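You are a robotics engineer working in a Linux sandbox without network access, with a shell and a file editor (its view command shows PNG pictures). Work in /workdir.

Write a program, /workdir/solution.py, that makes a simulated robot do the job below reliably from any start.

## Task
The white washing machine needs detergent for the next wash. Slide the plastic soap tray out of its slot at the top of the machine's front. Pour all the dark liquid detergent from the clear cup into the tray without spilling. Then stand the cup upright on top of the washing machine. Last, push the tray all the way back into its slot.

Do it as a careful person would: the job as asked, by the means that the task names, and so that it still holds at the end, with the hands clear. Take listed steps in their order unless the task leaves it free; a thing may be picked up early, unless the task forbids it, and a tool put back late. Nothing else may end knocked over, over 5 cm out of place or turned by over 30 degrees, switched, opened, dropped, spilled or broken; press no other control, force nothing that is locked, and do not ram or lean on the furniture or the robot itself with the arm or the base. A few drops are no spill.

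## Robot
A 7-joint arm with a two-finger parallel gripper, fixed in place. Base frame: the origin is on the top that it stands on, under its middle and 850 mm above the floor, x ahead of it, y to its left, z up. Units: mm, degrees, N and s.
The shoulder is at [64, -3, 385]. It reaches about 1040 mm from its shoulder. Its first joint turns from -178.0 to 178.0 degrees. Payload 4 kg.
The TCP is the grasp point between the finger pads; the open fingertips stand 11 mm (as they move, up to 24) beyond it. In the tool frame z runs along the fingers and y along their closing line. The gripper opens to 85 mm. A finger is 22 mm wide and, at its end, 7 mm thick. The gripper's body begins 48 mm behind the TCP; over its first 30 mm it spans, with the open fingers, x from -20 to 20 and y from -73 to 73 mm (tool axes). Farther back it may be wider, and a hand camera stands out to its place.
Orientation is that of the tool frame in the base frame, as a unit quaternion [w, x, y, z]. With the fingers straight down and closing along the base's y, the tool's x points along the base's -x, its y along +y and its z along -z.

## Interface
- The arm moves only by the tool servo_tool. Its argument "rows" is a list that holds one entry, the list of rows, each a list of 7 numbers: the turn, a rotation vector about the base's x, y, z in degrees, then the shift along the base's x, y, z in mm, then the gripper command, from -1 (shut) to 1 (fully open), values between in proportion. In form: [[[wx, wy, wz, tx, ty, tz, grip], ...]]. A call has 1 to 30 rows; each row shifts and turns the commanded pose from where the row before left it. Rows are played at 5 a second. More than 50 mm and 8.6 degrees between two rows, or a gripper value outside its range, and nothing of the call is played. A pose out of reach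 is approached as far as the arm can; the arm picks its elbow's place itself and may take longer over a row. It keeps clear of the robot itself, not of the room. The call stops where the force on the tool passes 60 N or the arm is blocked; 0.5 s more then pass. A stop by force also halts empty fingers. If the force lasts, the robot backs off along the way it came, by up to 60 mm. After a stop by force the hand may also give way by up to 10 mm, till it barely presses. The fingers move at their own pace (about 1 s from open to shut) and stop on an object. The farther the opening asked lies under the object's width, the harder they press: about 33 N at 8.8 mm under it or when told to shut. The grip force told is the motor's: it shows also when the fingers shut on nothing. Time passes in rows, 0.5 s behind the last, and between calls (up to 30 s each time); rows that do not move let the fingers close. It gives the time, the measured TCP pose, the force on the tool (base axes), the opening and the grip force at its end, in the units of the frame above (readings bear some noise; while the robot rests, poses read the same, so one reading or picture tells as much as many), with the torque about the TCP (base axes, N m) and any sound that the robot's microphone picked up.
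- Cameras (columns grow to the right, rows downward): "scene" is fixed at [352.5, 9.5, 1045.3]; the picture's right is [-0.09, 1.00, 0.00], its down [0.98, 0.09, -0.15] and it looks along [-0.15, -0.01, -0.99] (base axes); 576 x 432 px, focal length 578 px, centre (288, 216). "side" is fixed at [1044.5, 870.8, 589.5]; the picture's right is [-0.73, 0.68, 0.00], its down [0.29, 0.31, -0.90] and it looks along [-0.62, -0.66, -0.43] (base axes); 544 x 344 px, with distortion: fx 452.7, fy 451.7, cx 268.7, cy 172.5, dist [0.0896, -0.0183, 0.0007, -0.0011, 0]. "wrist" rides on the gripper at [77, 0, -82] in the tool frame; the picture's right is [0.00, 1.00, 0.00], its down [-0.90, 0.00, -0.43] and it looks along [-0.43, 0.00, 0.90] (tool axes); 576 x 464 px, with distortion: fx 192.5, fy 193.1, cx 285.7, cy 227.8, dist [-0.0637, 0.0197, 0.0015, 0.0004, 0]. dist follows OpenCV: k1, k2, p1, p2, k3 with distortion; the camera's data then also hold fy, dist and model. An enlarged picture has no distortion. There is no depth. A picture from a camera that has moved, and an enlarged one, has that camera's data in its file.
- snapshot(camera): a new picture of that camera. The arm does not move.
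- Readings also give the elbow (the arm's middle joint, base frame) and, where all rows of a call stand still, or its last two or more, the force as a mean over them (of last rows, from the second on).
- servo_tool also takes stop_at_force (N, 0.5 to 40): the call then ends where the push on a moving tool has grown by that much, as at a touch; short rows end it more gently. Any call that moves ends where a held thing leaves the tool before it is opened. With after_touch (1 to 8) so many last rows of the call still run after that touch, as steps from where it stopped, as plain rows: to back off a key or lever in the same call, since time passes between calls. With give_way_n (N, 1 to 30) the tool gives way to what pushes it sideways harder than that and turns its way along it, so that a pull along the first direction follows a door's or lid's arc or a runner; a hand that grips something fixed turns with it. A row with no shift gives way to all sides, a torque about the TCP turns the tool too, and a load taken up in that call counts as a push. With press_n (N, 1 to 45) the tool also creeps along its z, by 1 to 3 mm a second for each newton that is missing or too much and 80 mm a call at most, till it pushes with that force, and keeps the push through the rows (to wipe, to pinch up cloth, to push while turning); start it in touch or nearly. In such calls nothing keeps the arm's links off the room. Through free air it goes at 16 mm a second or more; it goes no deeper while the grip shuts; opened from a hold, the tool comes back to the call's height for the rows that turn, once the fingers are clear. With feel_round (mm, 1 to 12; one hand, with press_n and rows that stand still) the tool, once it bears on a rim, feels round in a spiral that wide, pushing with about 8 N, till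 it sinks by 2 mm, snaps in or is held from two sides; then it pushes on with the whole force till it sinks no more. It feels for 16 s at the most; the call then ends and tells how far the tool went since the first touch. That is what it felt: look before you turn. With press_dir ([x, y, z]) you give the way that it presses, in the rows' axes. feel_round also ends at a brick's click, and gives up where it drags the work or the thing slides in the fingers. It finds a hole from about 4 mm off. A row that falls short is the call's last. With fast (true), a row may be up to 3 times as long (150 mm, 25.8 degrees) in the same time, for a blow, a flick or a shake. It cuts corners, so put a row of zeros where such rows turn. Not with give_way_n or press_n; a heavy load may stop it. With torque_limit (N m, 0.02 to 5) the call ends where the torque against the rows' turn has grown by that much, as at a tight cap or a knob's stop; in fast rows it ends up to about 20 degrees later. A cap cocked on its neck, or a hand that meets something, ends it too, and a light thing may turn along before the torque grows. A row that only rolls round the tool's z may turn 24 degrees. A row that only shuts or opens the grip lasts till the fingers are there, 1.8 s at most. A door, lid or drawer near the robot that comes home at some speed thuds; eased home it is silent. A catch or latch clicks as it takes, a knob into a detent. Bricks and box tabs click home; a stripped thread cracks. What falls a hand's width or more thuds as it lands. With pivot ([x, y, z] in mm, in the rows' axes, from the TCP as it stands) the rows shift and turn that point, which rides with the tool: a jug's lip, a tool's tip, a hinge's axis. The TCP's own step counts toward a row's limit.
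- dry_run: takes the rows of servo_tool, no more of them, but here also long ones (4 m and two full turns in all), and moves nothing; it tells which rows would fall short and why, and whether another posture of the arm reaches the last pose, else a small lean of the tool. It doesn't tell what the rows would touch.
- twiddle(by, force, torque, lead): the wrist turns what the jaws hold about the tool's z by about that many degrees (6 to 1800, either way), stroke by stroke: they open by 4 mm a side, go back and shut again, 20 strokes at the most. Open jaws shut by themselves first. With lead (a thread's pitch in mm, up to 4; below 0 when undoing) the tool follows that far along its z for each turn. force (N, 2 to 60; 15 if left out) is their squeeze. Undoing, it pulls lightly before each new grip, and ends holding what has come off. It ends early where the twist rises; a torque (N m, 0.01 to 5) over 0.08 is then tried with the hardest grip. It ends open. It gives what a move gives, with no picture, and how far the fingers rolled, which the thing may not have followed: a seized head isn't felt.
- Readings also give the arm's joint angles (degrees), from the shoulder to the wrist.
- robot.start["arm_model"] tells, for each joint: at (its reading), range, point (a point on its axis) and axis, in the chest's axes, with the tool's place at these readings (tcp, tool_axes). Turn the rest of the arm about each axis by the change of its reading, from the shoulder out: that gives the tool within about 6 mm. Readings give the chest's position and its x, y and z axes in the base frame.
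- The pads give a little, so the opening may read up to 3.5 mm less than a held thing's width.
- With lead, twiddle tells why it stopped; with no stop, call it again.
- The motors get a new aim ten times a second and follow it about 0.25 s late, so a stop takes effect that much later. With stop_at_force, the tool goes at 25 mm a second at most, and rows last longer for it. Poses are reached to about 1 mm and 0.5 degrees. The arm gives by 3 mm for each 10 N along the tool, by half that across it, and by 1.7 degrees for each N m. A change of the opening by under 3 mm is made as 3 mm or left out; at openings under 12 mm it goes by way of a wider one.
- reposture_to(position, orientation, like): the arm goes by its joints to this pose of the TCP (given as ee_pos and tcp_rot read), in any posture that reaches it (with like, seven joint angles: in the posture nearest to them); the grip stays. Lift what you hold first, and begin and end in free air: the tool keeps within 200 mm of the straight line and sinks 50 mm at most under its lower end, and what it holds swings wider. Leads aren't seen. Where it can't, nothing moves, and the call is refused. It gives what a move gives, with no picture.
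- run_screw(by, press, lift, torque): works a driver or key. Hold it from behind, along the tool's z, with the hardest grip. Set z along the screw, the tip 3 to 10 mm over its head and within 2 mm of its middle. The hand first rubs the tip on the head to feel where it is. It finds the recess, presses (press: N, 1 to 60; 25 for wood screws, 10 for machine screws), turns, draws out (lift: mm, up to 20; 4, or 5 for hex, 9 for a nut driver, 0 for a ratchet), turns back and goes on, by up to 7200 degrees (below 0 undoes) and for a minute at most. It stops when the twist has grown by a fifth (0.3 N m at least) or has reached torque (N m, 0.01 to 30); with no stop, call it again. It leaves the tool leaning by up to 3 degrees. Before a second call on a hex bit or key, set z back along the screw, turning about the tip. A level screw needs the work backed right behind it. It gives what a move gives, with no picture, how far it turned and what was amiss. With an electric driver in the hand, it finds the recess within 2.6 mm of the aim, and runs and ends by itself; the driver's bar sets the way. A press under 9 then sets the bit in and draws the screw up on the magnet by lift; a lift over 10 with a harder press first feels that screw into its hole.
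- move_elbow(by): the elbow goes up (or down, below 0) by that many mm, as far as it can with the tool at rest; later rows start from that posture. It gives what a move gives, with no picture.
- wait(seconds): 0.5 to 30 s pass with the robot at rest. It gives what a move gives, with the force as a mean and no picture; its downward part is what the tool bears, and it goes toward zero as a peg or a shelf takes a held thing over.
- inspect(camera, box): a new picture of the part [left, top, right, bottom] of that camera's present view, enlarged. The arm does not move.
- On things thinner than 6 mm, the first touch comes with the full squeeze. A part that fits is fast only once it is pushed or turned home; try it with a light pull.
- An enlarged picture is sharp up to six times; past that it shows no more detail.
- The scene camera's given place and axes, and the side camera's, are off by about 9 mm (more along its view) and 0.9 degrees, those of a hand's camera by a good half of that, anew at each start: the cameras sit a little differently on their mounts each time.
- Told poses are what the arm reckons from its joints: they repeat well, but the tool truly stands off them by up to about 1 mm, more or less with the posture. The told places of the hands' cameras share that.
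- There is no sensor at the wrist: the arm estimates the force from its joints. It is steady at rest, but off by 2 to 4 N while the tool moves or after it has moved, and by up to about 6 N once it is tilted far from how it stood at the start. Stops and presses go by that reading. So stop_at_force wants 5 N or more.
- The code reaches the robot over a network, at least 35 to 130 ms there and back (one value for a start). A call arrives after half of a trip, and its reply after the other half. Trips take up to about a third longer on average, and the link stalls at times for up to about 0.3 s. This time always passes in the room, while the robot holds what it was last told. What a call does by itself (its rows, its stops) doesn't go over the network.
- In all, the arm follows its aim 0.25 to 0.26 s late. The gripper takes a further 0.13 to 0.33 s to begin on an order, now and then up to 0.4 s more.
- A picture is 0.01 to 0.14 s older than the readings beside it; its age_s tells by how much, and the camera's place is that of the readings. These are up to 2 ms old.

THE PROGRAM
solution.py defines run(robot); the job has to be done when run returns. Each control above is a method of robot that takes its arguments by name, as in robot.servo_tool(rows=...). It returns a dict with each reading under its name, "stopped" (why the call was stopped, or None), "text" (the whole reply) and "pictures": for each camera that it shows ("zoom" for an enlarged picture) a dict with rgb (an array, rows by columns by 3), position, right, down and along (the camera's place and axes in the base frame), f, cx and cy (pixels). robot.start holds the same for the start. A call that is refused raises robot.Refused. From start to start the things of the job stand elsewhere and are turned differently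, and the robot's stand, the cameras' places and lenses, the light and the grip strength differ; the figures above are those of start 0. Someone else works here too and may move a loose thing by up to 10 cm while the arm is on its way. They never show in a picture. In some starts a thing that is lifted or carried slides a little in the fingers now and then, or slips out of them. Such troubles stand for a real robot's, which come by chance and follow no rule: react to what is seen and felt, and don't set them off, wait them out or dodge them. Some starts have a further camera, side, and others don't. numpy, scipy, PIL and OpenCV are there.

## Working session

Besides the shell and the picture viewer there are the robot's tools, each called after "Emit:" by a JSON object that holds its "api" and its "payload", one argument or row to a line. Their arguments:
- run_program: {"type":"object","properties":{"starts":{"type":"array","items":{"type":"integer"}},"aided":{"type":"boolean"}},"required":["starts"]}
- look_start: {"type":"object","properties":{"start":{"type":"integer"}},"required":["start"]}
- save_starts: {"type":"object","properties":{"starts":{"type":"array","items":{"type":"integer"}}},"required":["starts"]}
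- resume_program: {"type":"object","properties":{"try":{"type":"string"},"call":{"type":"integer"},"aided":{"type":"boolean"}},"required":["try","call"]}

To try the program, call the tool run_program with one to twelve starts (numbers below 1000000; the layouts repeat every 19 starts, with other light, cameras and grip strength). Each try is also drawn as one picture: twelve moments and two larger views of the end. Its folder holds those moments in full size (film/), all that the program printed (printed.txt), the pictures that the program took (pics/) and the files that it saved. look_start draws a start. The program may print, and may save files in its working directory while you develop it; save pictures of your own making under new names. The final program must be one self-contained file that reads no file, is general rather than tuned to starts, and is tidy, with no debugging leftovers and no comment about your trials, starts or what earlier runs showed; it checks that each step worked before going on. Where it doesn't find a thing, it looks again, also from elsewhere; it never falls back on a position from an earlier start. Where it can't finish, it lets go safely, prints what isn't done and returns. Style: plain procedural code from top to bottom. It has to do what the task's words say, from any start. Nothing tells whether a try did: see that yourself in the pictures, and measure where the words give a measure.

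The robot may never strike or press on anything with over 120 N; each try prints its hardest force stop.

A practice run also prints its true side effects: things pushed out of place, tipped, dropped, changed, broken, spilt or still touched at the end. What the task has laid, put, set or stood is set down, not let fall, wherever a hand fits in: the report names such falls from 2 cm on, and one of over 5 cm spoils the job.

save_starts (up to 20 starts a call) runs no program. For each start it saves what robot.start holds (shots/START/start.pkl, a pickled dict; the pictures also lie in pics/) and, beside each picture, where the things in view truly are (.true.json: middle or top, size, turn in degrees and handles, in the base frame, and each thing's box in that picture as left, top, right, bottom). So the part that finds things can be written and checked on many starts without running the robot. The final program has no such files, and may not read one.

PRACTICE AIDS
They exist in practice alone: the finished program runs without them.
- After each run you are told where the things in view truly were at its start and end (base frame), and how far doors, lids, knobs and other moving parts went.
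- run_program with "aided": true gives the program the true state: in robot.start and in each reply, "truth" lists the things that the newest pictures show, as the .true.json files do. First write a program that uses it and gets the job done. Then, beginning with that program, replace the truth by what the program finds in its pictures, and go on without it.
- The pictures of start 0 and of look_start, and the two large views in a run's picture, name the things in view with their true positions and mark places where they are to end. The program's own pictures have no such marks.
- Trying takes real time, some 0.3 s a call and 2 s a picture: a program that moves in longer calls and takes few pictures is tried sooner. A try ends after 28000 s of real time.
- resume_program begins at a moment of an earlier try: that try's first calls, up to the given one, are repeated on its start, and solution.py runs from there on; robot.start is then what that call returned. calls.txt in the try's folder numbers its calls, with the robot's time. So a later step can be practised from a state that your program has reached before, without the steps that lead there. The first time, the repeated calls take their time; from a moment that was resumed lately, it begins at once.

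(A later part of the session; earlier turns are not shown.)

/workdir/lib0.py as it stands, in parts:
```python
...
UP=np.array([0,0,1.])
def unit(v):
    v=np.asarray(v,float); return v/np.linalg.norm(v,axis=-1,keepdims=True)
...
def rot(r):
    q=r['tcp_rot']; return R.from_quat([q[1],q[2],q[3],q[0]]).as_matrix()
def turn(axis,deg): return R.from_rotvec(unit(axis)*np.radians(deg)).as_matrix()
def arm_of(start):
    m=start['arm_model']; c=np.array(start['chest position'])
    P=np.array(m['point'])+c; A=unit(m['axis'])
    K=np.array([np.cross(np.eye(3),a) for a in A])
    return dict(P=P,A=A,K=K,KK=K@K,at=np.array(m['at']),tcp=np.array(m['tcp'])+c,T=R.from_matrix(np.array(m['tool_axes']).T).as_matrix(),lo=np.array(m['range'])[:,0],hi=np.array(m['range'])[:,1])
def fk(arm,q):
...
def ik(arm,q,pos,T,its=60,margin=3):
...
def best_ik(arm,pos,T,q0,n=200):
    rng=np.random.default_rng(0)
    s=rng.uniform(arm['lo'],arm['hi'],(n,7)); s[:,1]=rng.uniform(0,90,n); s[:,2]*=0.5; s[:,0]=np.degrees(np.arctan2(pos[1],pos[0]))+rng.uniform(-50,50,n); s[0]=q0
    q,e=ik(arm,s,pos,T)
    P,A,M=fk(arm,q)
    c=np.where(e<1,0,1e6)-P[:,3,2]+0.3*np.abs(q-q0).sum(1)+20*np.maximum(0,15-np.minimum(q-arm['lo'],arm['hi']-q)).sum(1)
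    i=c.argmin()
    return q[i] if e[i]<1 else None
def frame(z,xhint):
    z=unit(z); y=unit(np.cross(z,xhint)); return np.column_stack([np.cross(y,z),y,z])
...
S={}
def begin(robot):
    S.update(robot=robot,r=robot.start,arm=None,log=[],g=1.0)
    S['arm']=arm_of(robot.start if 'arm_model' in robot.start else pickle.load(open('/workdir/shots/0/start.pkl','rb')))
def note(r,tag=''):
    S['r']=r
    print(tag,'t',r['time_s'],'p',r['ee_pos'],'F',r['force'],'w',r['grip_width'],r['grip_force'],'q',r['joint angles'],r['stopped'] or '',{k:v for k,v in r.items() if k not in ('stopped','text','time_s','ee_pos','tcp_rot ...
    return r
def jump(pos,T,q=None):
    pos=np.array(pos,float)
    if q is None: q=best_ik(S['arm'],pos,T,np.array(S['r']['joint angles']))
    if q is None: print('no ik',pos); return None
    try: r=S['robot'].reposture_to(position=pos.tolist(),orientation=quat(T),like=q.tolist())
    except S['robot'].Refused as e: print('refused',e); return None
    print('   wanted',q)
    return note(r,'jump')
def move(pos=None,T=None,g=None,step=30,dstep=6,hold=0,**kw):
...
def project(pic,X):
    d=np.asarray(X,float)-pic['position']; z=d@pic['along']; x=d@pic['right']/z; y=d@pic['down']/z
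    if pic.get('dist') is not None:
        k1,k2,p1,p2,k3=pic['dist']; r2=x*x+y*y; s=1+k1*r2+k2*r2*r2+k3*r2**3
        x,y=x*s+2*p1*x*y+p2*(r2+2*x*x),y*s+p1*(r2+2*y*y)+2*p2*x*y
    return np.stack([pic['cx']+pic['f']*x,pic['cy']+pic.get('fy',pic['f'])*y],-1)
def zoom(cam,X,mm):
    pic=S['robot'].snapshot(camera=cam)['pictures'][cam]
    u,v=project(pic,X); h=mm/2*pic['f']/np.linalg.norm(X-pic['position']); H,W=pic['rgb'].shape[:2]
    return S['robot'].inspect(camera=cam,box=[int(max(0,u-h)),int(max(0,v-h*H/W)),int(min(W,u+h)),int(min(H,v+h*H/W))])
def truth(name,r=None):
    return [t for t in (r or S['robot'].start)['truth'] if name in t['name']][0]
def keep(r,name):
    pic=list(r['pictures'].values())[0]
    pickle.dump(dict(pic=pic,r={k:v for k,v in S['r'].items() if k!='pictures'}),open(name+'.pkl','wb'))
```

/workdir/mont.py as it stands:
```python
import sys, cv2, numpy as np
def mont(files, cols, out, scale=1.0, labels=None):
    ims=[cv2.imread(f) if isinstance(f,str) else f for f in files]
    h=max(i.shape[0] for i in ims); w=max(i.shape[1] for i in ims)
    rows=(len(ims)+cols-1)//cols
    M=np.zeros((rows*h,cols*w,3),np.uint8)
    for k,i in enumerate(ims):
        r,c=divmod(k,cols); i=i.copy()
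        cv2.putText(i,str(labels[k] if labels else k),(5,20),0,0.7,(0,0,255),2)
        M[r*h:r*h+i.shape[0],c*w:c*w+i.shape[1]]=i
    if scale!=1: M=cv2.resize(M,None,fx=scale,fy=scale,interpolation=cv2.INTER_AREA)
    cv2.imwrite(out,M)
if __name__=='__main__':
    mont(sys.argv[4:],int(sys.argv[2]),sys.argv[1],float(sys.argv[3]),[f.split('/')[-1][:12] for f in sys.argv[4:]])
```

Emit:
{"api": "run_program", "payload": {
  "starts": [7],
  "aided": true
}}

```text
start 7: the program ran to its end; ended at 31 s after 16 calls; force stops 0; side effects: none; picture: runs/004_start7/film.png
truly, at the start (base frame, mm): apron washer soap drawer middle [534.0, -43.0, -80.0], slid to 0.0 (shut 0.0, open 200.0); blending cup middle [592.0, 88.0, 48.0], turned 87.0 degrees; apron washer top top [720.0, 155.0, 0.0], turned 0.0 degrees; apron washer program dial middle [715.0, -135.0, -73.0], turned to -0.0 degrees (shut 0.0, open 315.0); apron dryer start button middle [355.0, -146.0, -89.0], slid to -0.0 (shut 0.0, open 2.0)
truly, at the end (base frame, mm): apron washer soap drawer middle [534.0, -43.0, -80.0], slid to 0.0 (shut 0.0, open 200.0); blending cup middle [592.0, 88.0, 48.0], turned 87.0 degrees; apron washer top top [720.0, 155.0, 0.0], turned 0.0 degrees; apron dryer start button middle [355.0, -146.0, -89.0], slid to -0.0 (shut 0.0, open 2.0); apron dryer power button middle [250.0, -146.0, -89.0], slid to -0.0 (shut 0.0, open 2.0); apron washer program dial middle [715.0, -135.0, -73.0], turned to -0.0 degrees (shut 0.0, open 315.0); apron dryer program dial middle [95.0, -154.0, -73.0], turned to -0.0 degrees (shut 0.0, open 315.0); apron washer door middle [722.0, -127.0, -408.0], turned to 0.0 degrees (shut 0.0, open 130.0); apron washer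 power button middle [870.0, -127.0, -89.0], slid to -0.0 (shut 0.0, open 2.0)
truly, parts that move: apron washer soap drawer slides from 0 (shut) to 200 (open) mm: 0 at the start, 0 to 0 on the way, 0 at the end; apron washer program dial turns from 0 (shut) to 315 (open) degrees: -0 at the start, -0 to -0 on the way, -0 at the end; apron dryer start button slides from 0 (shut) to 2 (open) mm: -0 at the start, -0 to -0 on the way, -0 at the end; apron washer power button slides from 0 (shut) to 2 (open) mm: -0 at the start, -0 to -0 on the way, -0 at the end; apron dryer power button slides from 0 (shut) to 2 (open) mm: -0 at the start, -0 to -0 on the way, -0 at the end; apron dryer program dial turns from 0 (shut) to 315 (open) degrees: -0 at the start, -0 to -0 on the way, -0 at the end; apron washer door turns from 0 (shut) to 130 (open) degrees: 0 at the start, 0 to 0 on the way, 0 at the end
   wanted [-34.69  56.31  -3.44  68.59   3.49  55.21  30.8 ]
jump t 6.7 p [570.4, -330.5, 129.8] F [0.8, 1.0, 1.0] w 85.2 0.0 q [-34.5, 56.3, -3.3, 68.5, 3.6, 55.2, 30.9]  
   wanted [-34.01  56.24  -2.02  68.63   2.05  55.18 -58.27]
jump t 12.2 p [569.9, -330.4, 129.7] F [-1.0, 0.6, 0.1] w 85.2 0.0 q [-33.2, 56.2, -0.1, 68.7, 0.1, 55.1, -57.1]  
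move t 15.4 p [570.0, -330.3, 129.6] F [-1.0, 0.6, 0.0] w 0.0 16.9 q [-33.2, 56.2, -0.2, 68.7, 0.1, 55.0, -57.1]  {'mean force': [-1.06, 0.52, 0.05]}
move t 18.3 p [570.0, -330.3, 129.6] F [-1.1, 0.5, 0.0] w 42.4 0.1 q [-33.2, 56.2, -0.2, 68.7, 0.1, 55.0, -57.1]  {'mean force': [-1.06, 0.5, 0.03]}
[ 441.89 -223.91  -37.95] [[ 0.23  0.65  0.72]
 [ 0.19 -0.76  0.62]
 [ 0.95 -0.   -0.3 ]]
   wanted [-67.33  92.3    2.87  83.08 108.79 -76.82  -3.6 ]
jump t 25.8 p [441.7, -224.1, -38.3] F [-0.5, 3.4, -1.3] w 42.4 0.0 q [-66.8, 92.5, 3.7, 83.2, 107.8, -77.7, -3.0]  
[ 564.27 -207.45    6.63] [[-0.9  -0.   -0.43]
 [-0.21  0.87  0.44]
 [ 0.37  0.49 -0.79]]
no ik [ 564.27 -207.45    6.63]
[ 427.23 -193.72  -80.37] [[ 0.27 -0.18  0.95]
 [-0.96  0.    0.27]
 [-0.05 -0.98 -0.17]]
   wanted [-75.22 106.57   0.03  95.09  87.37 -80.43 -70.83]
jump t 30.3 p [427.5, -193.9, -80.5] F [-3.8, 3.7, -0.4] w 42.4 0.0 q [-76.0, 106.6, -0.7, 95.1, 88.0, -79.4, -70.9]
```

```bash
cd /workdir; ls runs/004_start7; cat > grid.py <<'E'
exec(open('lib0.py').read())
import cv2
from mont import mont
def rect(pic,o,a,b,ra,rb,s=2,step=20):
    A,B=np.meshgrid(np.arange(ra[0],ra[1],np.sign(ra[1]-ra[0])/s),np.arange(rb[0],rb[1],np.sign(rb[1]-rb[0])/s))
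    uv=project(pic,np.array(o)+A[...,None]*np.array(a)+B[...,None]*np.array(b)).astype(np.float32)
    im=cv2.remap(np.ascontiguousarray(pic['rgb'][...,::-1]),uv[...,0],uv[...,1],cv2.INTER_CUBIC)
    ov=im.copy()
    for v in range(int(np.ceil(min(ra)/step))*step,int(max(ra))+1,step):
        x=int(abs(v-ra[0])*s); cv2.line(ov,(x,0),(x,9999),(0,0,255),1); cv2.putText(im,str(v),(x+1,im.shape[0]-4),0,0.35,(0,255,255),1)
    for v in range(int(np.ceil(min(rb)/step))*step,int(max(rb))+1,step):
        y=int(abs(v-rb[0])*s); cv2.line(ov,(0,y),(9999,y),(0,0,255),1); cv2.putText(im,str(v),(1,y-2),0,0.35,(0,255,255),1)
    return cv2.addWeighted(im,.7,ov,.3,0)
def load(f): return pickle.load(open(f,'rb'))
E
python3 -c "
exec(open('grid.py').read())
ims=[]
for k,ax in [(0,0),(1,1),(2,1)]:
    d=load(f'runs/004_start7/hand{k}.pkl'); T=rot(d['r'])
    ims.append(rect(d['pic'],d['r']['ee_pos'],T[:,ax],T[:,2],(-130,130),(-240,50),2.2))
mont(ims,3,'v/a.png')
"; python3 mont.py v/b.png 2 1 runs/004_start7/pics/01[5-9]*zoom.png runs/004_start7/pics/02*zoom.png
```

```text
calls.txt
film
film.png
h0.pkl
h2.pkl
hand0.pkl
hand1.pkl
hand2.pkl
pics
printed.txt
solution.py
```

View /workdir/v/a.png

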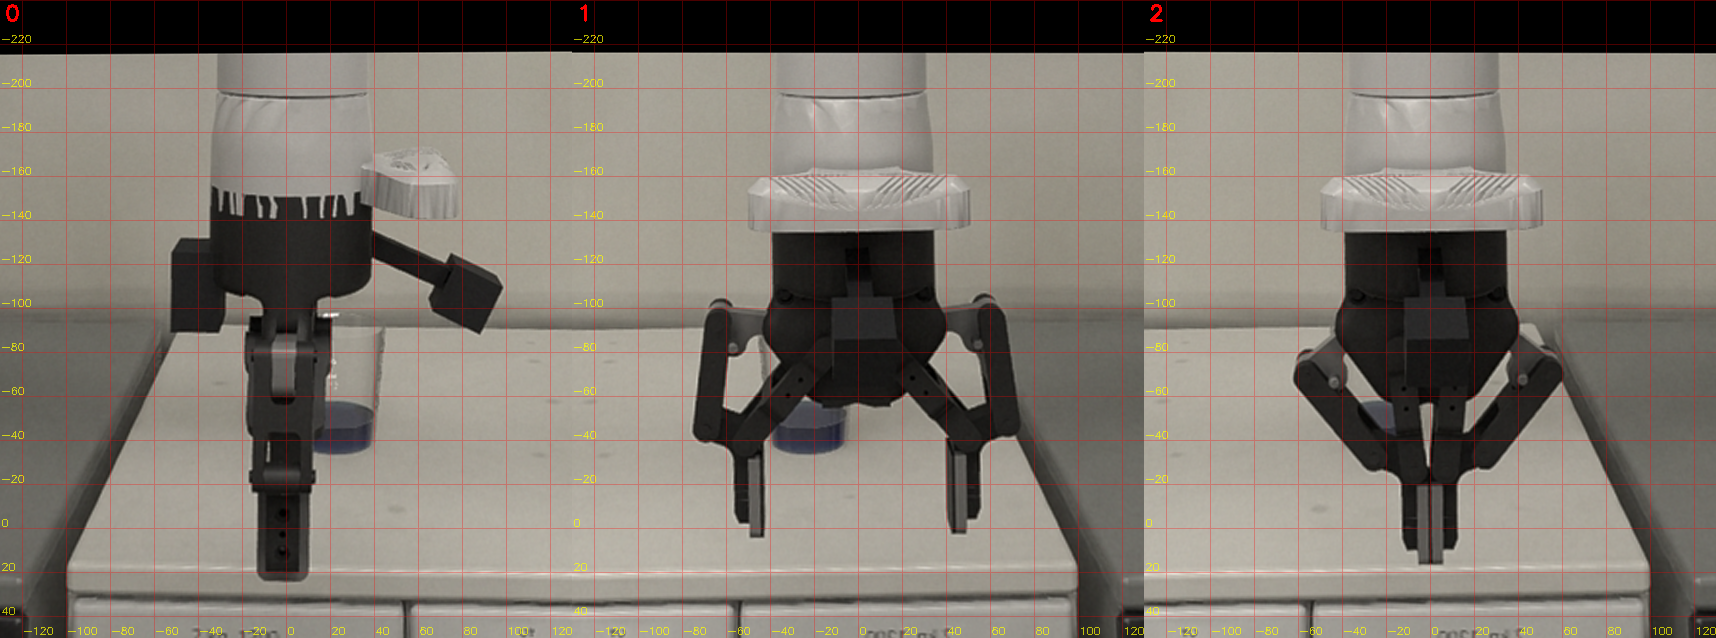

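```bash
cd /workdir; python3 -c "
exec(open('grid.py').read())
d=load('runs/004_start7/h0.pkl'); d2=load('runs/004_start7/h2.pkl')
o=[720,155,0]
ims=[rect(d['pic'],[720,155-281,0],[1,0,0],[0,0,1],(-320,-80),(20,-150),2.5,10),
rect(d2['pic'],[720-245,155,0],[0,1,0],[0,0,1],(-330,-250),(-50,-130),5,5)]
mont(ims,2,'v/a.png')
ims=[]
for i in [0,11,4]:
    s=load(f'shots/{i}/start.pkl')
    ims.append(rect(s['pictures']['scene'],[0,0,100],[1,0,0],[0,-1,0],(-200,250),(-300,200),1.2,50))
mont(ims,3,'v/b.png')
"
```

```text
(no output)
```

View /workdir/v/a.png

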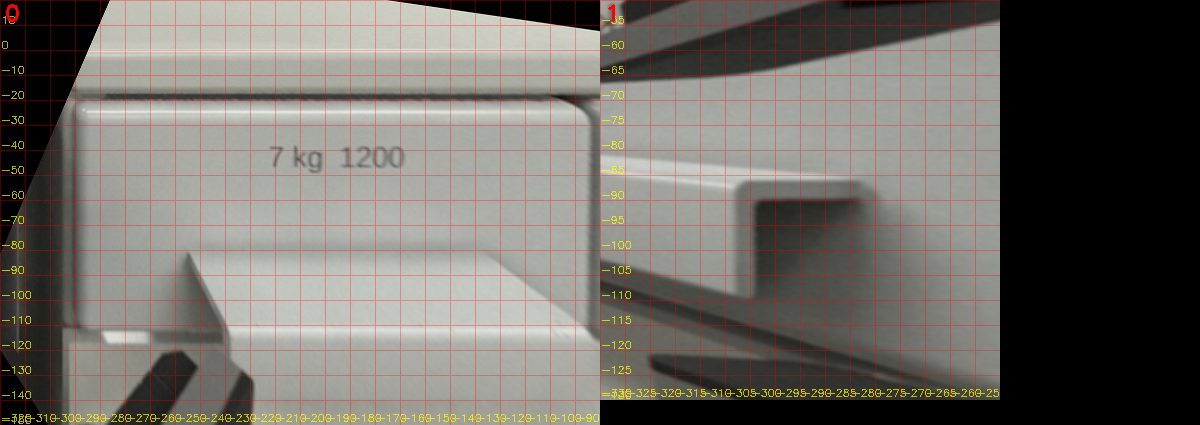

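View /workdir/v/b.png

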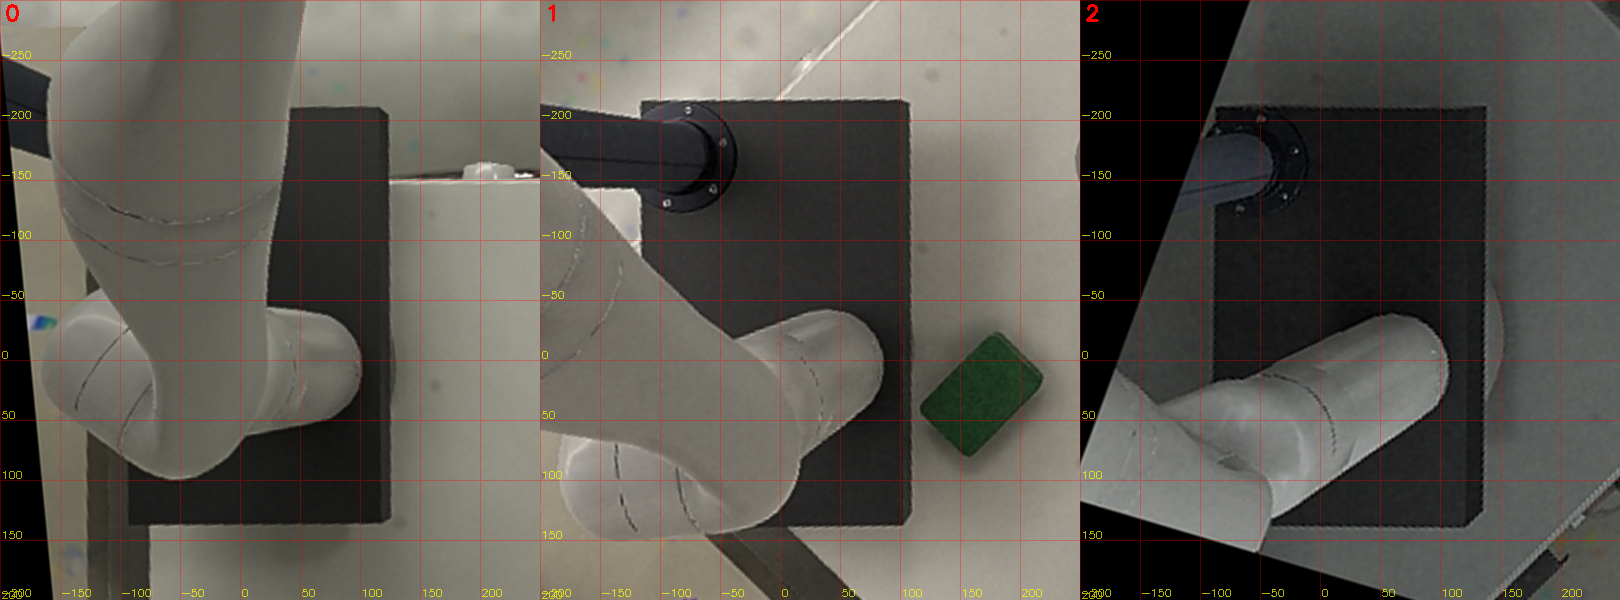

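```bash
cd /workdir; cat >> lib0.py <<'E'
def washer(robot):
    t=truth('washer top'); return np.array(t['top']),turn(UP,t['yaw'])
def aim(psi,th): 
    psi,th=np.radians([psi,th]); return np.array([np.sin(psi)*np.cos(th),np.cos(psi)*np.cos(th),-np.sin(th)])
def gw(mm): return mm/85.2*2-1
E
cat > exp.py <<'E'
def run(robot):
    begin(robot)
    O,W=washer(robot)
    w=lambda *p:O+W@np.array(p,float)
    sg=1 if (W.T@-O)[0]<-200 else -1
    z=aim(45*sg,10); c=unit(np.cross(z,[1,0,0])); x=unit(np.cross(c,z)); x*=-np.sign(x[1]); T=W@frame(z,x)
    G=w(-190-25*sg,-309,-97)
    q=best_ik(S['arm'],G-60*T[:,2],T,np.array(S['r']['joint angles']))
    move(np.array(S['r']['ee_pos'])+[0,0,30],g=gw(55))
    p=w(-190-25*sg,-420,120)-60*T[:,2]
    jump(p,T,ik(S['arm'],q,p,T)[0][0])
    move(G-60*T[:,2],T)
    move(G,T,stop_at_force=10,step=10)
    move(g=-1,hold=1)
    note(robot.wait(seconds=0.5))
    zoom('wrist',G,150)
    for i in range(10):
        move(np.array(S['r']['ee_pos'])+W@[0,-3 if i<6 else -12,0],hold=0); print(W.T@S['r']['force'])
    zoom('wrist',np.array(S['r']['ee_pos']),150)
    move(g=gw(55),hold=1)
    move(np.array(S['r']['ee_pos'])-50*T[:,2])
    move(np.array(S['r']['ee_pos'])+[0,0,200])
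    T=W@frame([0,0,-1],[-1,0,0])
    jump(w(-190,-330,100),T)
    keep(zoom('wrist',w(-190,-330,-40),300),'a')
    print(truth('drawer',robot.snapshot(camera='scene')))
E
cat lib0.py exp.py > solution.py
```

```text
(no output)
```

Emit:
{"api": "run_program", "payload": {
  "starts": [7],
  "aided": true
}}

```text
start 7: the program ran to its end; ended at 38 s after 27 calls; force stops 0; side effects: none; picture: runs/005_start7/film.png
truly, at the start (base frame, mm): apron washer soap drawer middle [534.0, -43.0, -80.0], slid to 0.0 (shut 0.0, open 200.0); blending cup middle [592.0, 88.0, 48.0], turned 87.0 degrees; apron washer top top [720.0, 155.0, 0.0], turned 0.0 degrees; apron washer program dial middle [715.0, -135.0, -73.0], turned to -0.0 degrees (shut 0.0, open 315.0); apron dryer start button middle [355.0, -146.0, -89.0], slid to -0.0 (shut 0.0, open 2.0)
truly, at the end (base frame, mm): apron washer soap drawer middle [534.0, -106.0, -80.0], slid to 63.4 (shut 0.0, open 200.0); blending cup middle [592.0, 88.0, 48.0], turned 87.0 degrees; apron washer top top [720.0, 155.0, 0.0], turned 0.0 degrees; apron washer program dial middle [715.0, -135.0, -73.0], turned to -0.0 degrees (shut 0.0, open 315.0); apron dryer start button middle [355.0, -146.0, -89.0], slid to -0.0 (shut 0.0, open 2.0); apron dryer power button middle [250.0, -146.0, -89.0], slid to -0.0 (shut 0.0, open 2.0); apron washer power button middle [870.0, -127.0, -89.0], slid to -0.0 (shut 0.0, open 2.0)
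truly, parts that move: apron washer soap drawer slides from 0 (shut) to 200 (open) mm: 0 at the start, 0 to 63.4 on the way, 63.4 at the end; apron washer program dial turns from 0 (shut) to 315 (open) degrees: -0 at the start, -0 to -0 on the way, -0 at the end; apron dryer start button slides from 0 (shut) to 2 (open) mm: -0 at the start, -0 to -0 on the way, -0 at the end; apron dryer power button slides from 0 (shut) to 2 (open) mm: -0 at the start, -0 to -0 on the way, -0 at the end; apron dryer program dial turns from 0 (shut) to 315 (open) degrees: -0 at the start, -0 to -0 on the way, -0 at the end; apron washer power button slides from 0 (shut) to 2 (open) mm: -0 at the start, -0 to -0 on the way, -0 at the end; apron washer door turns from 0 (shut) to 130 (open) degrees: 0 at the start, 0 to 0 on the way, 0 at the end
.3, 2.2, -0.7] w 55.2 0.0 q [-64.6, 106.6, -9.7, 68.2, -64.8, 73.4, 91.5]  
move t 14.3 p [504.1, -153.0, -91.5] F [-6.9, 5.9, 6.8] w 28.3 22.9 q [-64.8, 106.6, -9.7, 68.2, -64.7, 74.4, 90.6]  {'mean force': [-5.68, 3.66, 3.86]}
 t 15.4 p [504.1, -153.1, -91.5] F [-7.4, 3.7, 7.2] w 27.9 23.1 q [-64.8, 106.7, -9.7, 68.1, -64.7, 74.5, 90.3]  {'mean force': [-7.02, 4.86, 6.92]}
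move t 16.5 p [504.1, -153.2, -91.5] F [-5.8, 6.2, 7.0] w 27.9 22.6 q [-64.8, 106.7, -9.7, 68.0, -64.6, 74.6, 90.1]  
[-5.8  6.2  7. ]
move t 17.3 p [504.2, -153.4, -91.5] F [-4.9, 10.4, 7.0] w 27.9 23.1 q [-64.7, 106.7, -9.7, 67.8, -64.5, 74.7, 89.8]  
[-4.9 10.4  7. ]
move t 18.1 p [504.3, -153.6, -91.6] F [-5.1, 15.6, 8.4] w 27.9 23.1 q [-64.7, 106.8, -9.6, 67.4, -64.3, 75.0, 89.3]  
[-5.1 15.6  8.4]
move t 18.9 p [504.1, -163.8, -91.5] F [-5.4, 4.5, 7.4] w 27.9 22.8 q [-64.9, 106.9, -9.3, 65.7, -63.9, 76.1, 88.0]  
[-5.4  4.5  7.4]
move t 19.7 p [504.1, -165.5, -91.4] F [-6.3, 8.4, 9.5] w 27.9 22.6 q [-65.0, 106.8, -9.2, 65.7, -63.9, 76.0, 88.1]  
[-6.3  8.4  9.5]
move t 20.5 p [504.0, -169.2, -91.5] F [-6.0, 7.4, 8.3] w 27.9 23.0 q [-65.1, 106.9, -9.1, 65.1, -63.8, 76.3, 87.7]  
[-6.   7.4  8.3]
move t 21.3 p [504.1, -181.4, -91.7] F [-4.0, 5.4, 8.1] w 27.9 22.8 q [-65.4, 107.0, -8.7, 62.8, -63.2, 77.7, 85.8]  
[-4.   5.4  8.1]
move t 22.1 p [504.1, -193.8, -91.7] F [-5.0, 7.1, 8.1] w 27.9 22.9 q [-65.8, 107.3, -8.3, 60.4, -62.8, 79.0, 84.0]  
[-5.   7.1  8.1]
move t 22.9 p [504.1, -205.4, -91.4] F [-7.5, 7.6, 9.6] w 27.9 22.9 q [-66.0, 107.6, -8.0, 58.0, -62.3, 80.3, 82.3]  
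[-7.5  7.6  9.6]
move t 23.7 p [504.1, -217.2, -91.5] F [-6.2, 7.6, 9.0] w 27.9 22.4 q [-66.3, 108.0, -7.7, 55.4, -61.9, 81.7, 80.4]  
[-6.2  7.6  9. ]
move t 25.8 p [504.1, -217.3, -91.5] F [-2.3, 4.7, -1.5] w 55.6 0.1 q [-66.3, 108.0, -7.8, 55.4, -61.8, 81.6, 80.5]  {'mean force': [-2.33, 4.37, -1.9]}
move t 26.8 p [469.9, -255.2, -87.4] F [-2.3, 5.1, -2.4] w 55.6 0.0 q [-70.3, 107.4, -5.5, 52.7, -59.4, 85.2, 79.7]  
move t 28.8 p [469.7, -254.7, 112.5] F [-2.3, 3.1, -2.6] w 55.6 0.2 q [-72.0, 79.4, -7.2, 83.0, -60.1, 82.0, 80.6]  
   wanted [ -33.62   51.15  -21.44   94.6  -153.36  -39.38   -1.4 ]
jump t 37.8 p [529.7, -175.2, 100.7] F [-0.7, -0.6, -1.2] w 55.6 0.2 q [-34.7, 51.5, -23.4, 94.7, -150.9, -39.9, -3.5]  
{'name': 'apron washer soap drawer', 'centre': [534.0, -106.0, -80.0], 'handles': [[530.0, -212.0, -99.0]], 'moves': 'slides', 'axis': [0.0, -1.0, 0.0], 'now': 63.4, 'shut_open': [0.0, 200.0]}
```

```bash
cd /workdir; head -12 runs/005_start7/printed.txt | cut -c1-220; python3 mont.py v/a.png 3 1 runs/005_start7/pics/*zoom.png
```

```text
move t 1.3 p [543.6, 3.2, 299.8] F [-0.1, 1.2, -0.9] w 55.2 0.0 q [-32.6, 41.8, -58.6, 87.0, 36.7, 72.0, 149.1]  
   wanted [-72.23  79.22  -3.43  74.05 -60.33  89.86  74.65]
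jump t 7.0 p [463.0, -307.5, 130.3] F [-1.2, 4.7, -0.1] w 55.2 0.0 q [-73.0, 79.3, -4.6, 74.1, -59.5, 89.0, 74.3]  
move t 9.5 p [463.6, -195.4, -87.0] F [-2.1, 3.4, -0.5] w 55.2 0.0 q [-69.4, 105.1, -6.0, 67.1, -62.0, 78.4, 90.3]  
move t 12.5 p [505.0, -153.4, -96.6] F [-3.3, 2.2, -0.7] w 55.2 0.0 q [-64.6, 106.6, -9.7, 68.2, -64.8, 73.4, 91.5]  
move t 14.3 p [504.1, -153.0, -91.5] F [-6.9, 5.9, 6.8] w 28.3 22.9 q [-64.8, 106.6, -9.7, 68.2, -64.7, 74.4, 90.6]  {'mean force': [-5.68, 3.66, 3.86]}
 t 15.4 p [504.1, -153.1, -91.5] F [-7.4, 3.7, 7.2] w 27.9 23.1 q [-64.8, 106.7, -9.7, 68.1, -64.7, 74.5, 90.3]  {'mean force': [-7.02, 4.86, 6.92]}
move t 16.5 p [504.1, -153.2, -91.5] F [-5.8, 6.2, 7.0] w 27.9 22.6 q [-64.8, 106.7, -9.7, 68.0, -64.6, 74.6, 90.1]  
[-5.8  6.2  7. ]
move t 17.3 p [504.2, -153.4, -91.5] F [-4.9, 10.4, 7.0] w 27.9 23.1 q [-64.7, 106.7, -9.7, 67.8, -64.5, 74.7, 89.8]  
[-4.9 10.4  7. ]
move t 18.1 p [504.3, -153.6, -91.6] F [-5.1, 15.6, 8.4] w 27.9 23.1 q [-64.7, 106.8, -9.6, 67.4, -64.3, 75.0, 89.3]  
```

View /workdir/v/a.png

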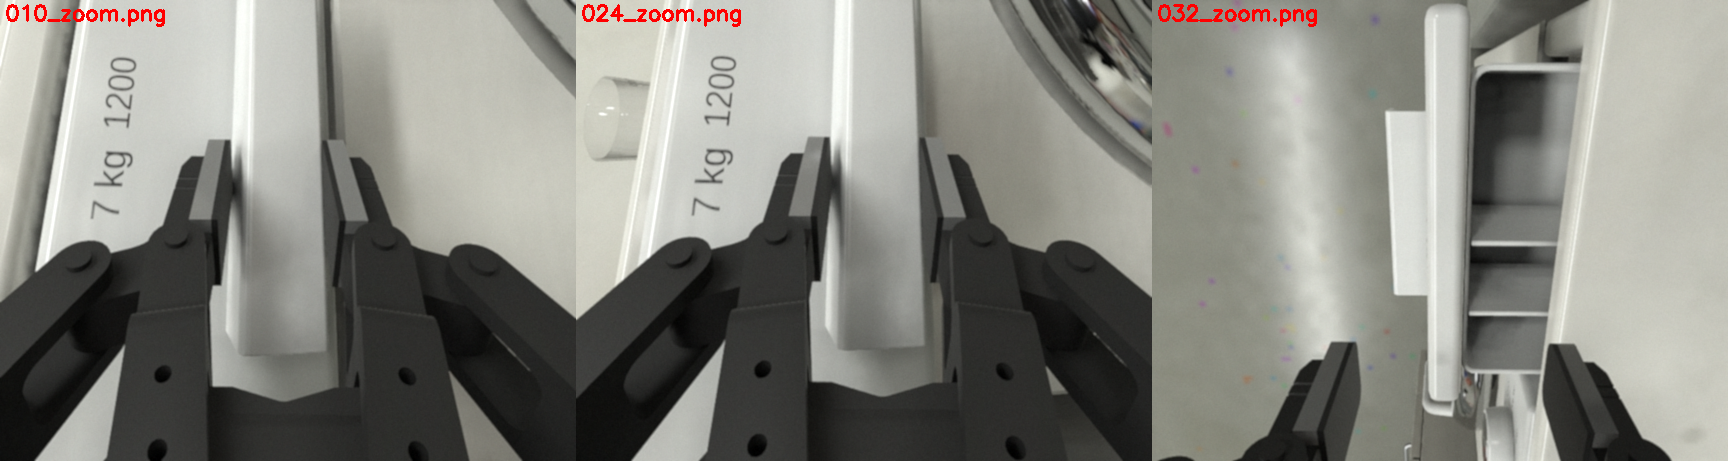

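```bash
cd /workdir; tail -3 runs/005_start7/calls.txt; cat > exp.py <<'E'
def run(robot):
    begin(robot)
    O,W=np.array([720,155,0.]),np.eye(3)
    w=lambda *p:O+W@np.array(p,float)
    T=W@frame([0,0,-1],[0,-1,0])
    y=-281-63+23+20
    jump(w(-230,y,100),T)
    move(g=-1)
    move(w(-230,y,0),T)
    move(w(-230,y,-35),T,stop_at_force=8,step=10)
    zoom('wrist',np.array(S['r']['ee_pos']),200)
    for i in range(3): move(np.array(S['r']['ee_pos'])+W@[0,-60,0],stop_at_force=15,step=10)
    print(truth('drawer',robot.snapshot(camera='scene')))
    move(np.array(S['r']['ee_pos'])+W@[0,10,0])
    move(np.array(S['r']['ee_pos'])+[0,0,120],g=-1)
    move(w(-200,-400,110),g=1)
    keep(zoom('wrist',w(-190,-380,-40),380),'a')
    move(w(-200,-330,110),g=1)
    keep(zoom('wrist',w(-190,-380,-40),380),'b')
    keep(zoom('side',w(-190,-380,-40),380),'c')
    keep(zoom('scene',w(-190,-380,-40),480),'d')
E
cat lib0.py exp.py > solution.py
```

```text
25 37.9 s snapshot
26 38.0 s inspect
27 38.1 s snapshot
```

Emit:
{"api": "resume_program", "payload": {
  "try": "005_start7",
  "call": 24,
  "aided": true
}}

```text
start 7: the program ran to its end; ended at 63 s after 22 calls; force stops 0; side effects: none; picture: runs/006_start7/film.png
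truly, at the start (base frame, mm): apron washer soap drawer middle [534.0, -43.0, -80.0], slid to 0.0 (shut 0.0, open 200.0); blending cup middle [592.0, 88.0, 48.0], turned 87.0 degrees; apron washer top top [720.0, 155.0, 0.0], turned 0.0 degrees; apron washer program dial middle [715.0, -135.0, -73.0], turned to -0.0 degrees (shut 0.0, open 315.0); apron dryer start button middle [355.0, -146.0, -89.0], slid to -0.0 (shut 0.0, open 2.0)
truly, at the end (base frame, mm): apron washer soap drawer middle [534.0, -243.0, -80.0], slid to 200.0 (shut 0.0, open 200.0); blending cup middle [592.0, 88.0, 48.0], turned 87.0 degrees; apron washer top top [720.0, 155.0, 0.0], turned 0.0 degrees; apron dryer start button middle [355.0, -146.0, -89.0], slid to -0.0 (shut 0.0, open 2.0); apron washer program dial middle [715.0, -135.0, -73.0], turned to -0.0 degrees (shut 0.0, open 315.0); apron dryer power button middle [250.0, -146.0, -89.0], slid to -0.0 (shut 0.0, open 2.0); apron washer power button middle [870.0, -127.0, -89.0], slid to -0.0 (shut 0.0, open 2.0)
truly, parts that move: apron washer soap drawer slides from 0 (shut) to 200 (open) mm: 0 at the start, 0 to 200 on the way, 200 at the end; apron washer program dial turns from 0 (shut) to 315 (open) degrees: -0 at the start, -0 to -0 on the way, -0 at the end; apron dryer start button slides from 0 (shut) to 2 (open) mm: -0 at the start, -0 to -0 on the way, -0 at the end; apron dryer power button slides from 0 (shut) to 2 (open) mm: -0 at the start, -0 to -0 on the way, -0 at the end; apron dryer program dial turns from 0 (shut) to 315 (open) degrees: -0 at the start, -0 to -0 on the way, -0 at the end; apron washer power button slides from 0 (shut) to 2 (open) mm: -0 at the start, -0 to -0 on the way, -0 at the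 end; apron washer door turns from 0 (shut) to 130 (open) degrees: 0 at the start, 0 to 0 on the way, 0 at the end
   wanted [ -32.65   47.52  -21.    104.59 -151.19  -33.23   83.42]
jump t 42.8 p [490.2, -146.1, 100.1] F [-0.2, -0.2, 0.9] w 55.6 0.0 q [-34.8, 48.3, -24.5, 104.5, -146.7, -34.5, 79.5]  
move t 44.4 p [490.1, -146.1, 99.9] F [-0.1, -0.2, 1.0] w 0.0 17.7 q [-34.8, 48.3, -24.4, 104.5, -146.7, -34.5, 79.5]  {'mean force': [-0.1, -0.18, 0.9]}
move t 45.8 p [489.8, -145.9, -0.1] F [-0.1, 0.7, 1.3] w 0.0 18.0 q [-29.4, 59.7, -15.8, 103.6, -141.5, -22.3, 74.7]  
move t 47.8 p [489.6, -145.8, -35.2] F [0.0, 0.1, 1.1] w 0.0 17.3 q [-28.2, 64.0, -13.8, 102.2, -139.3, -18.8, 73.2]  
move t 51.1 p [490.1, -206.5, -34.7] F [-1.0, 3.4, -0.6] w 0.0 16.9 q [-36.8, 65.4, -16.8, 97.4, -139.2, -23.4, 81.5]  
move t 54.2 p [489.8, -265.9, -34.9] F [0.5, 3.1, -0.3] w 0.0 13.1 q [-44.1, 67.4, -19.8, 91.2, -139.9, -28.7, 90.0]  
move t 56.5 p [489.7, -289.6, -34.7] F [-1.3, 5.1, 0.4] w 0.0 12.4 q [-47.5, 68.8, -22.3, 87.9, -139.3, -32.0, 93.4] stopped in row 4: the force on the tool changed by as much as was asked; the commanded pose now lies on the row's line, as far along as the tool got {'stopped in row 4': "the force on the tool changed by as much as was asked; the commanded pose now lies on the row's line, as far along as the tool got"}
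{'name': 'apron washer soap drawer', 'centre': [534.0, -243.0, -80.0], 'handles': [[530.0, -348.0, -99.0]], 'moves': 'slides', 'axis': [0.0, -1.0, 0.0], 'now': 200.0, 'shut_open': [0.0, 200.0]}
move t 57.5 p [489.5, -280.1, -34.3] F [-1.3, 0.1, -0.6] w 0.0 17.7 q [-46.0, 68.0, -21.1, 89.9, -138.6, -30.0, 90.9]  
move t 59.0 p [489.6, -279.2, 85.4] F [-0.8, 0.3, -0.3] w 0.0 16.8 q [-50.3, 55.4, -28.8, 92.3, -143.8, -41.8, 94.8]  
move t 60.5 p [520.2, -245.6, 109.8] F [0.0, 0.2, -1.1] w 82.8 0.1 q [-45.3, 53.6, -29.3, 90.0, -146.6, -45.3, 92.5]  
move t 62.0 p [519.4, -174.3, 109.8] F [-0.6, 0.5, 0.5] w 85.2 0.0 q [-38.6, 50.9, -28.8, 96.7, -145.5, -41.3, 82.7]
```

```bash
cd /workdir; python3 -c "
exec(open('grid.py').read())
ims=[load(f'runs/006_start7/{k}.pkl')['pic']['rgb'][...,::-1] for k in 'acd']
for k in 'ab':
  for z in [-40]:
    ims.append(rect(load(f'runs/006_start7/{k}.pkl')['pic'],[720,155,z],[1,0,0],[0,1,0],(-310,-70),(-260,-510),2,10))
ims.append(rect(load(f'runs/006_start7/a.pkl')['pic'],[720,155,-100],[1,0,0],[0,1,0],(-310,-70),(-260,-510),2,10))
mont(ims,3,'v/a.png')
"
```

```text
(no output)
```

View /workdir/v/a.png

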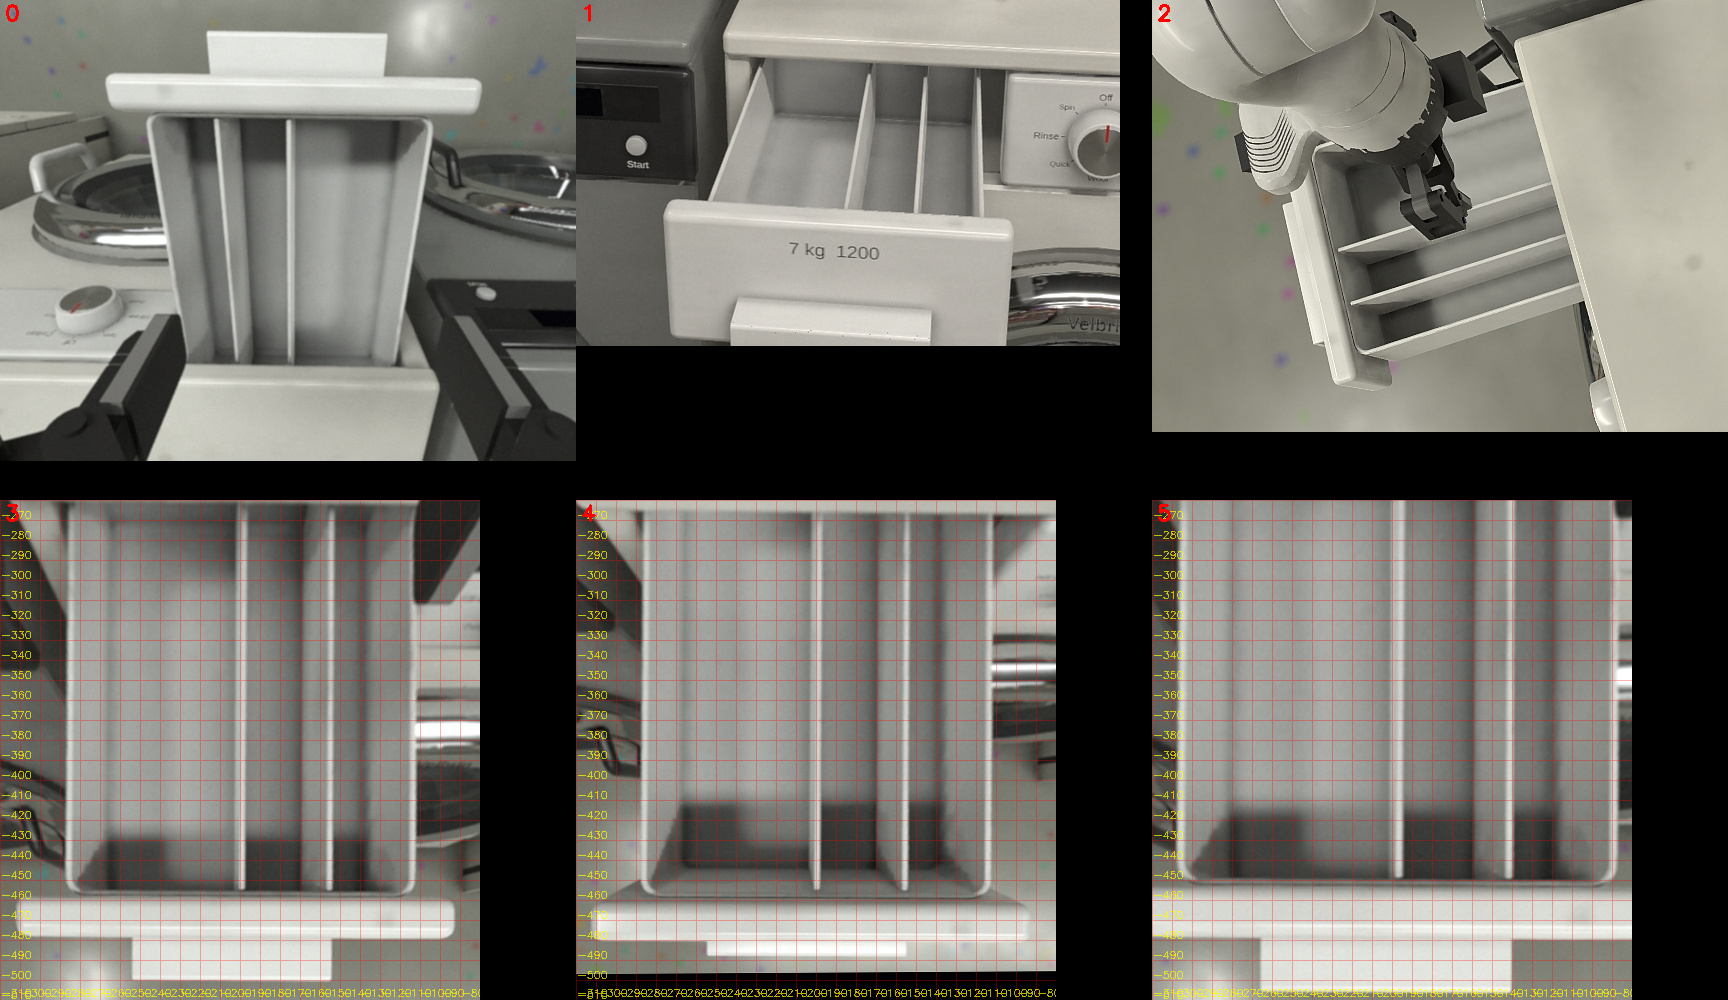

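```bash
cd /workdir; cat > ctl.py <<'E'
exec(open('grid.py').read())
arm=arm_of(load('shots/7/start.pkl'))
pairs=[([-32.1,43.8,-57.1,89.6,38.8,68.1,147.4],[-59.4,57.7,-68.9,72.6,52.4,82.4,175.5]),
([-59.4,57.7,-68.9,72.6,52.4,82.4,175.5],[-57.5,73.8,-58.0,81.0,66.4,62.6,166.9]),
([-73.0,79.3,-4.6,74.1,-59.5,89.0,74.3],[-69.4,105.1,-6.0,67.1,-62.0,78.4,90.3]),
([-70.3,107.4,-5.5,52.7,-59.4,85.2,79.7],[-72.0,79.4,-7.2,83.0,-60.1,82.0,80.6]),
([-34.8,48.3,-24.4,104.5,-146.7,-34.5,79.5],[-29.4,59.7,-15.8,103.6,-141.5,-22.3,74.7]),
([-28.2,64.0,-13.8,102.2,-139.3,-18.8,73.2],[-47.5,68.8,-22.3,87.9,-139.3,-32.0,93.4]),
([-46.0,68.0,-21.1,89.9,-138.6,-30.0,90.9],[-50.3,55.4,-28.8,92.3,-143.8,-41.8,94.8]),
([-50.3,55.4,-28.8,92.3,-143.8,-41.8,94.8],[-45.3,53.6,-29.3,90.0,-146.6,-45.3,92.5])]
for a,b in pairs:
    P,_,M=fk(arm,np.array([a,b])); q=np.array([a])
    w=R.from_matrix(M[1]@M[0].T).as_rotvec()
    for s in np.linspace(0,1,40): q,e=ik(arm,q,P[0,7]+s*(P[1,7]-P[0,7]),R.from_rotvec(w*s).as_matrix()@M[0],its=3,margin=-1)
    print(q[0]-b,e)
d=load('shots/7/start.pkl')
import json
pic=json.load(open('runs/002_start7/pics/002_zoom.json')); pic={k:np.array(v) if isinstance(v,list) else v for k,v in pic.items()}; pic['rgb']=cv2.imread('runs/002_start7/pics/002_zoom.png')[...,::-1]
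cv2.imwrite('v/a.png',rect(pic,[592,88,0],[1,0,0],[0,0,1],(-60,60),(130,-20),5,10))
def ray(pic,uv):
    return unit(pic['along']+pic['right']*(uv[0]-pic['cx'])/pic['f']+pic['down']*(uv[1]-pic['cy'])/pic['f'])
def tri(obs):
    A=np.zeros((3,3));b=np.zeros(3)
    for i,cam,uv in obs:
        t=[x for x in json.load(open(f'shots/{i}/pics/000_scene.true.json'))['things'] if 'top' in x['name']][0]
        W=turn(UP,t['yaw']); pic=load(f'shots/{i}/start.pkl')['pictures'][cam]
        o=W.T@(pic['position']-t['top']); r=W.T@ray(pic,uv); Q=np.eye(3)-np.outer(r,r); A+=Q;b+=Q@o
    return np.linalg.solve(A,b)
print('towel tip',tri([(1,'scene',(420,58)),(3,'scene',(355,35)),(7,'scene',(433,60)),(5,'scene',(395,122)),(6,'scene',(360,135)),(8,'scene',(460,100))]))
print('rail corner',tri([(5,'scene',(352,385)),(6,'scene',(355,372))]))
print('counter corner',tri([(5,'scene',(70,302)),(6,'scene',(78,347)),(8,'scene',(155,395))]), tri([(5,'scene',(308,408)),(6,'scene',(323,415)),(8,'scene',(437,413)),(4,'scene',(552,145))]))
E
python3 ctl.py
```

```text
[ 1.39 -2.96  6.19  0.07 -5.09 -3.17  0.5 ] [13.39]
[ 0.02 -0.03  0.05  0.   -0.05 -0.04  0.02] [0.]
[ 0.08 -0.01  0.12  0.   -0.13  0.09  0.05] [0.]
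[ 0.07 -0.01  0.12  0.   -0.09  0.08  0.05] [0.]
[-0.1   0.03 -0.15 -0.    0.28 -0.07 -0.24] [0.]
[-0.06  0.03 -0.1  -0.    0.16 -0.05 -0.12] [0.]
[ 0.18 -0.09  0.33  0.01 -0.38  0.13  0.28] [0.]
[-0.4   0.21 -0.74 -0.02  0.79 -0.28 -0.59] [0.]
towel tip [-223.15  184.16  436.76]
rail corner [162.48 179.32 794.64]
counter corner [ 319.34 -363.5   113.91] [340.92 264.18  35.61]
```

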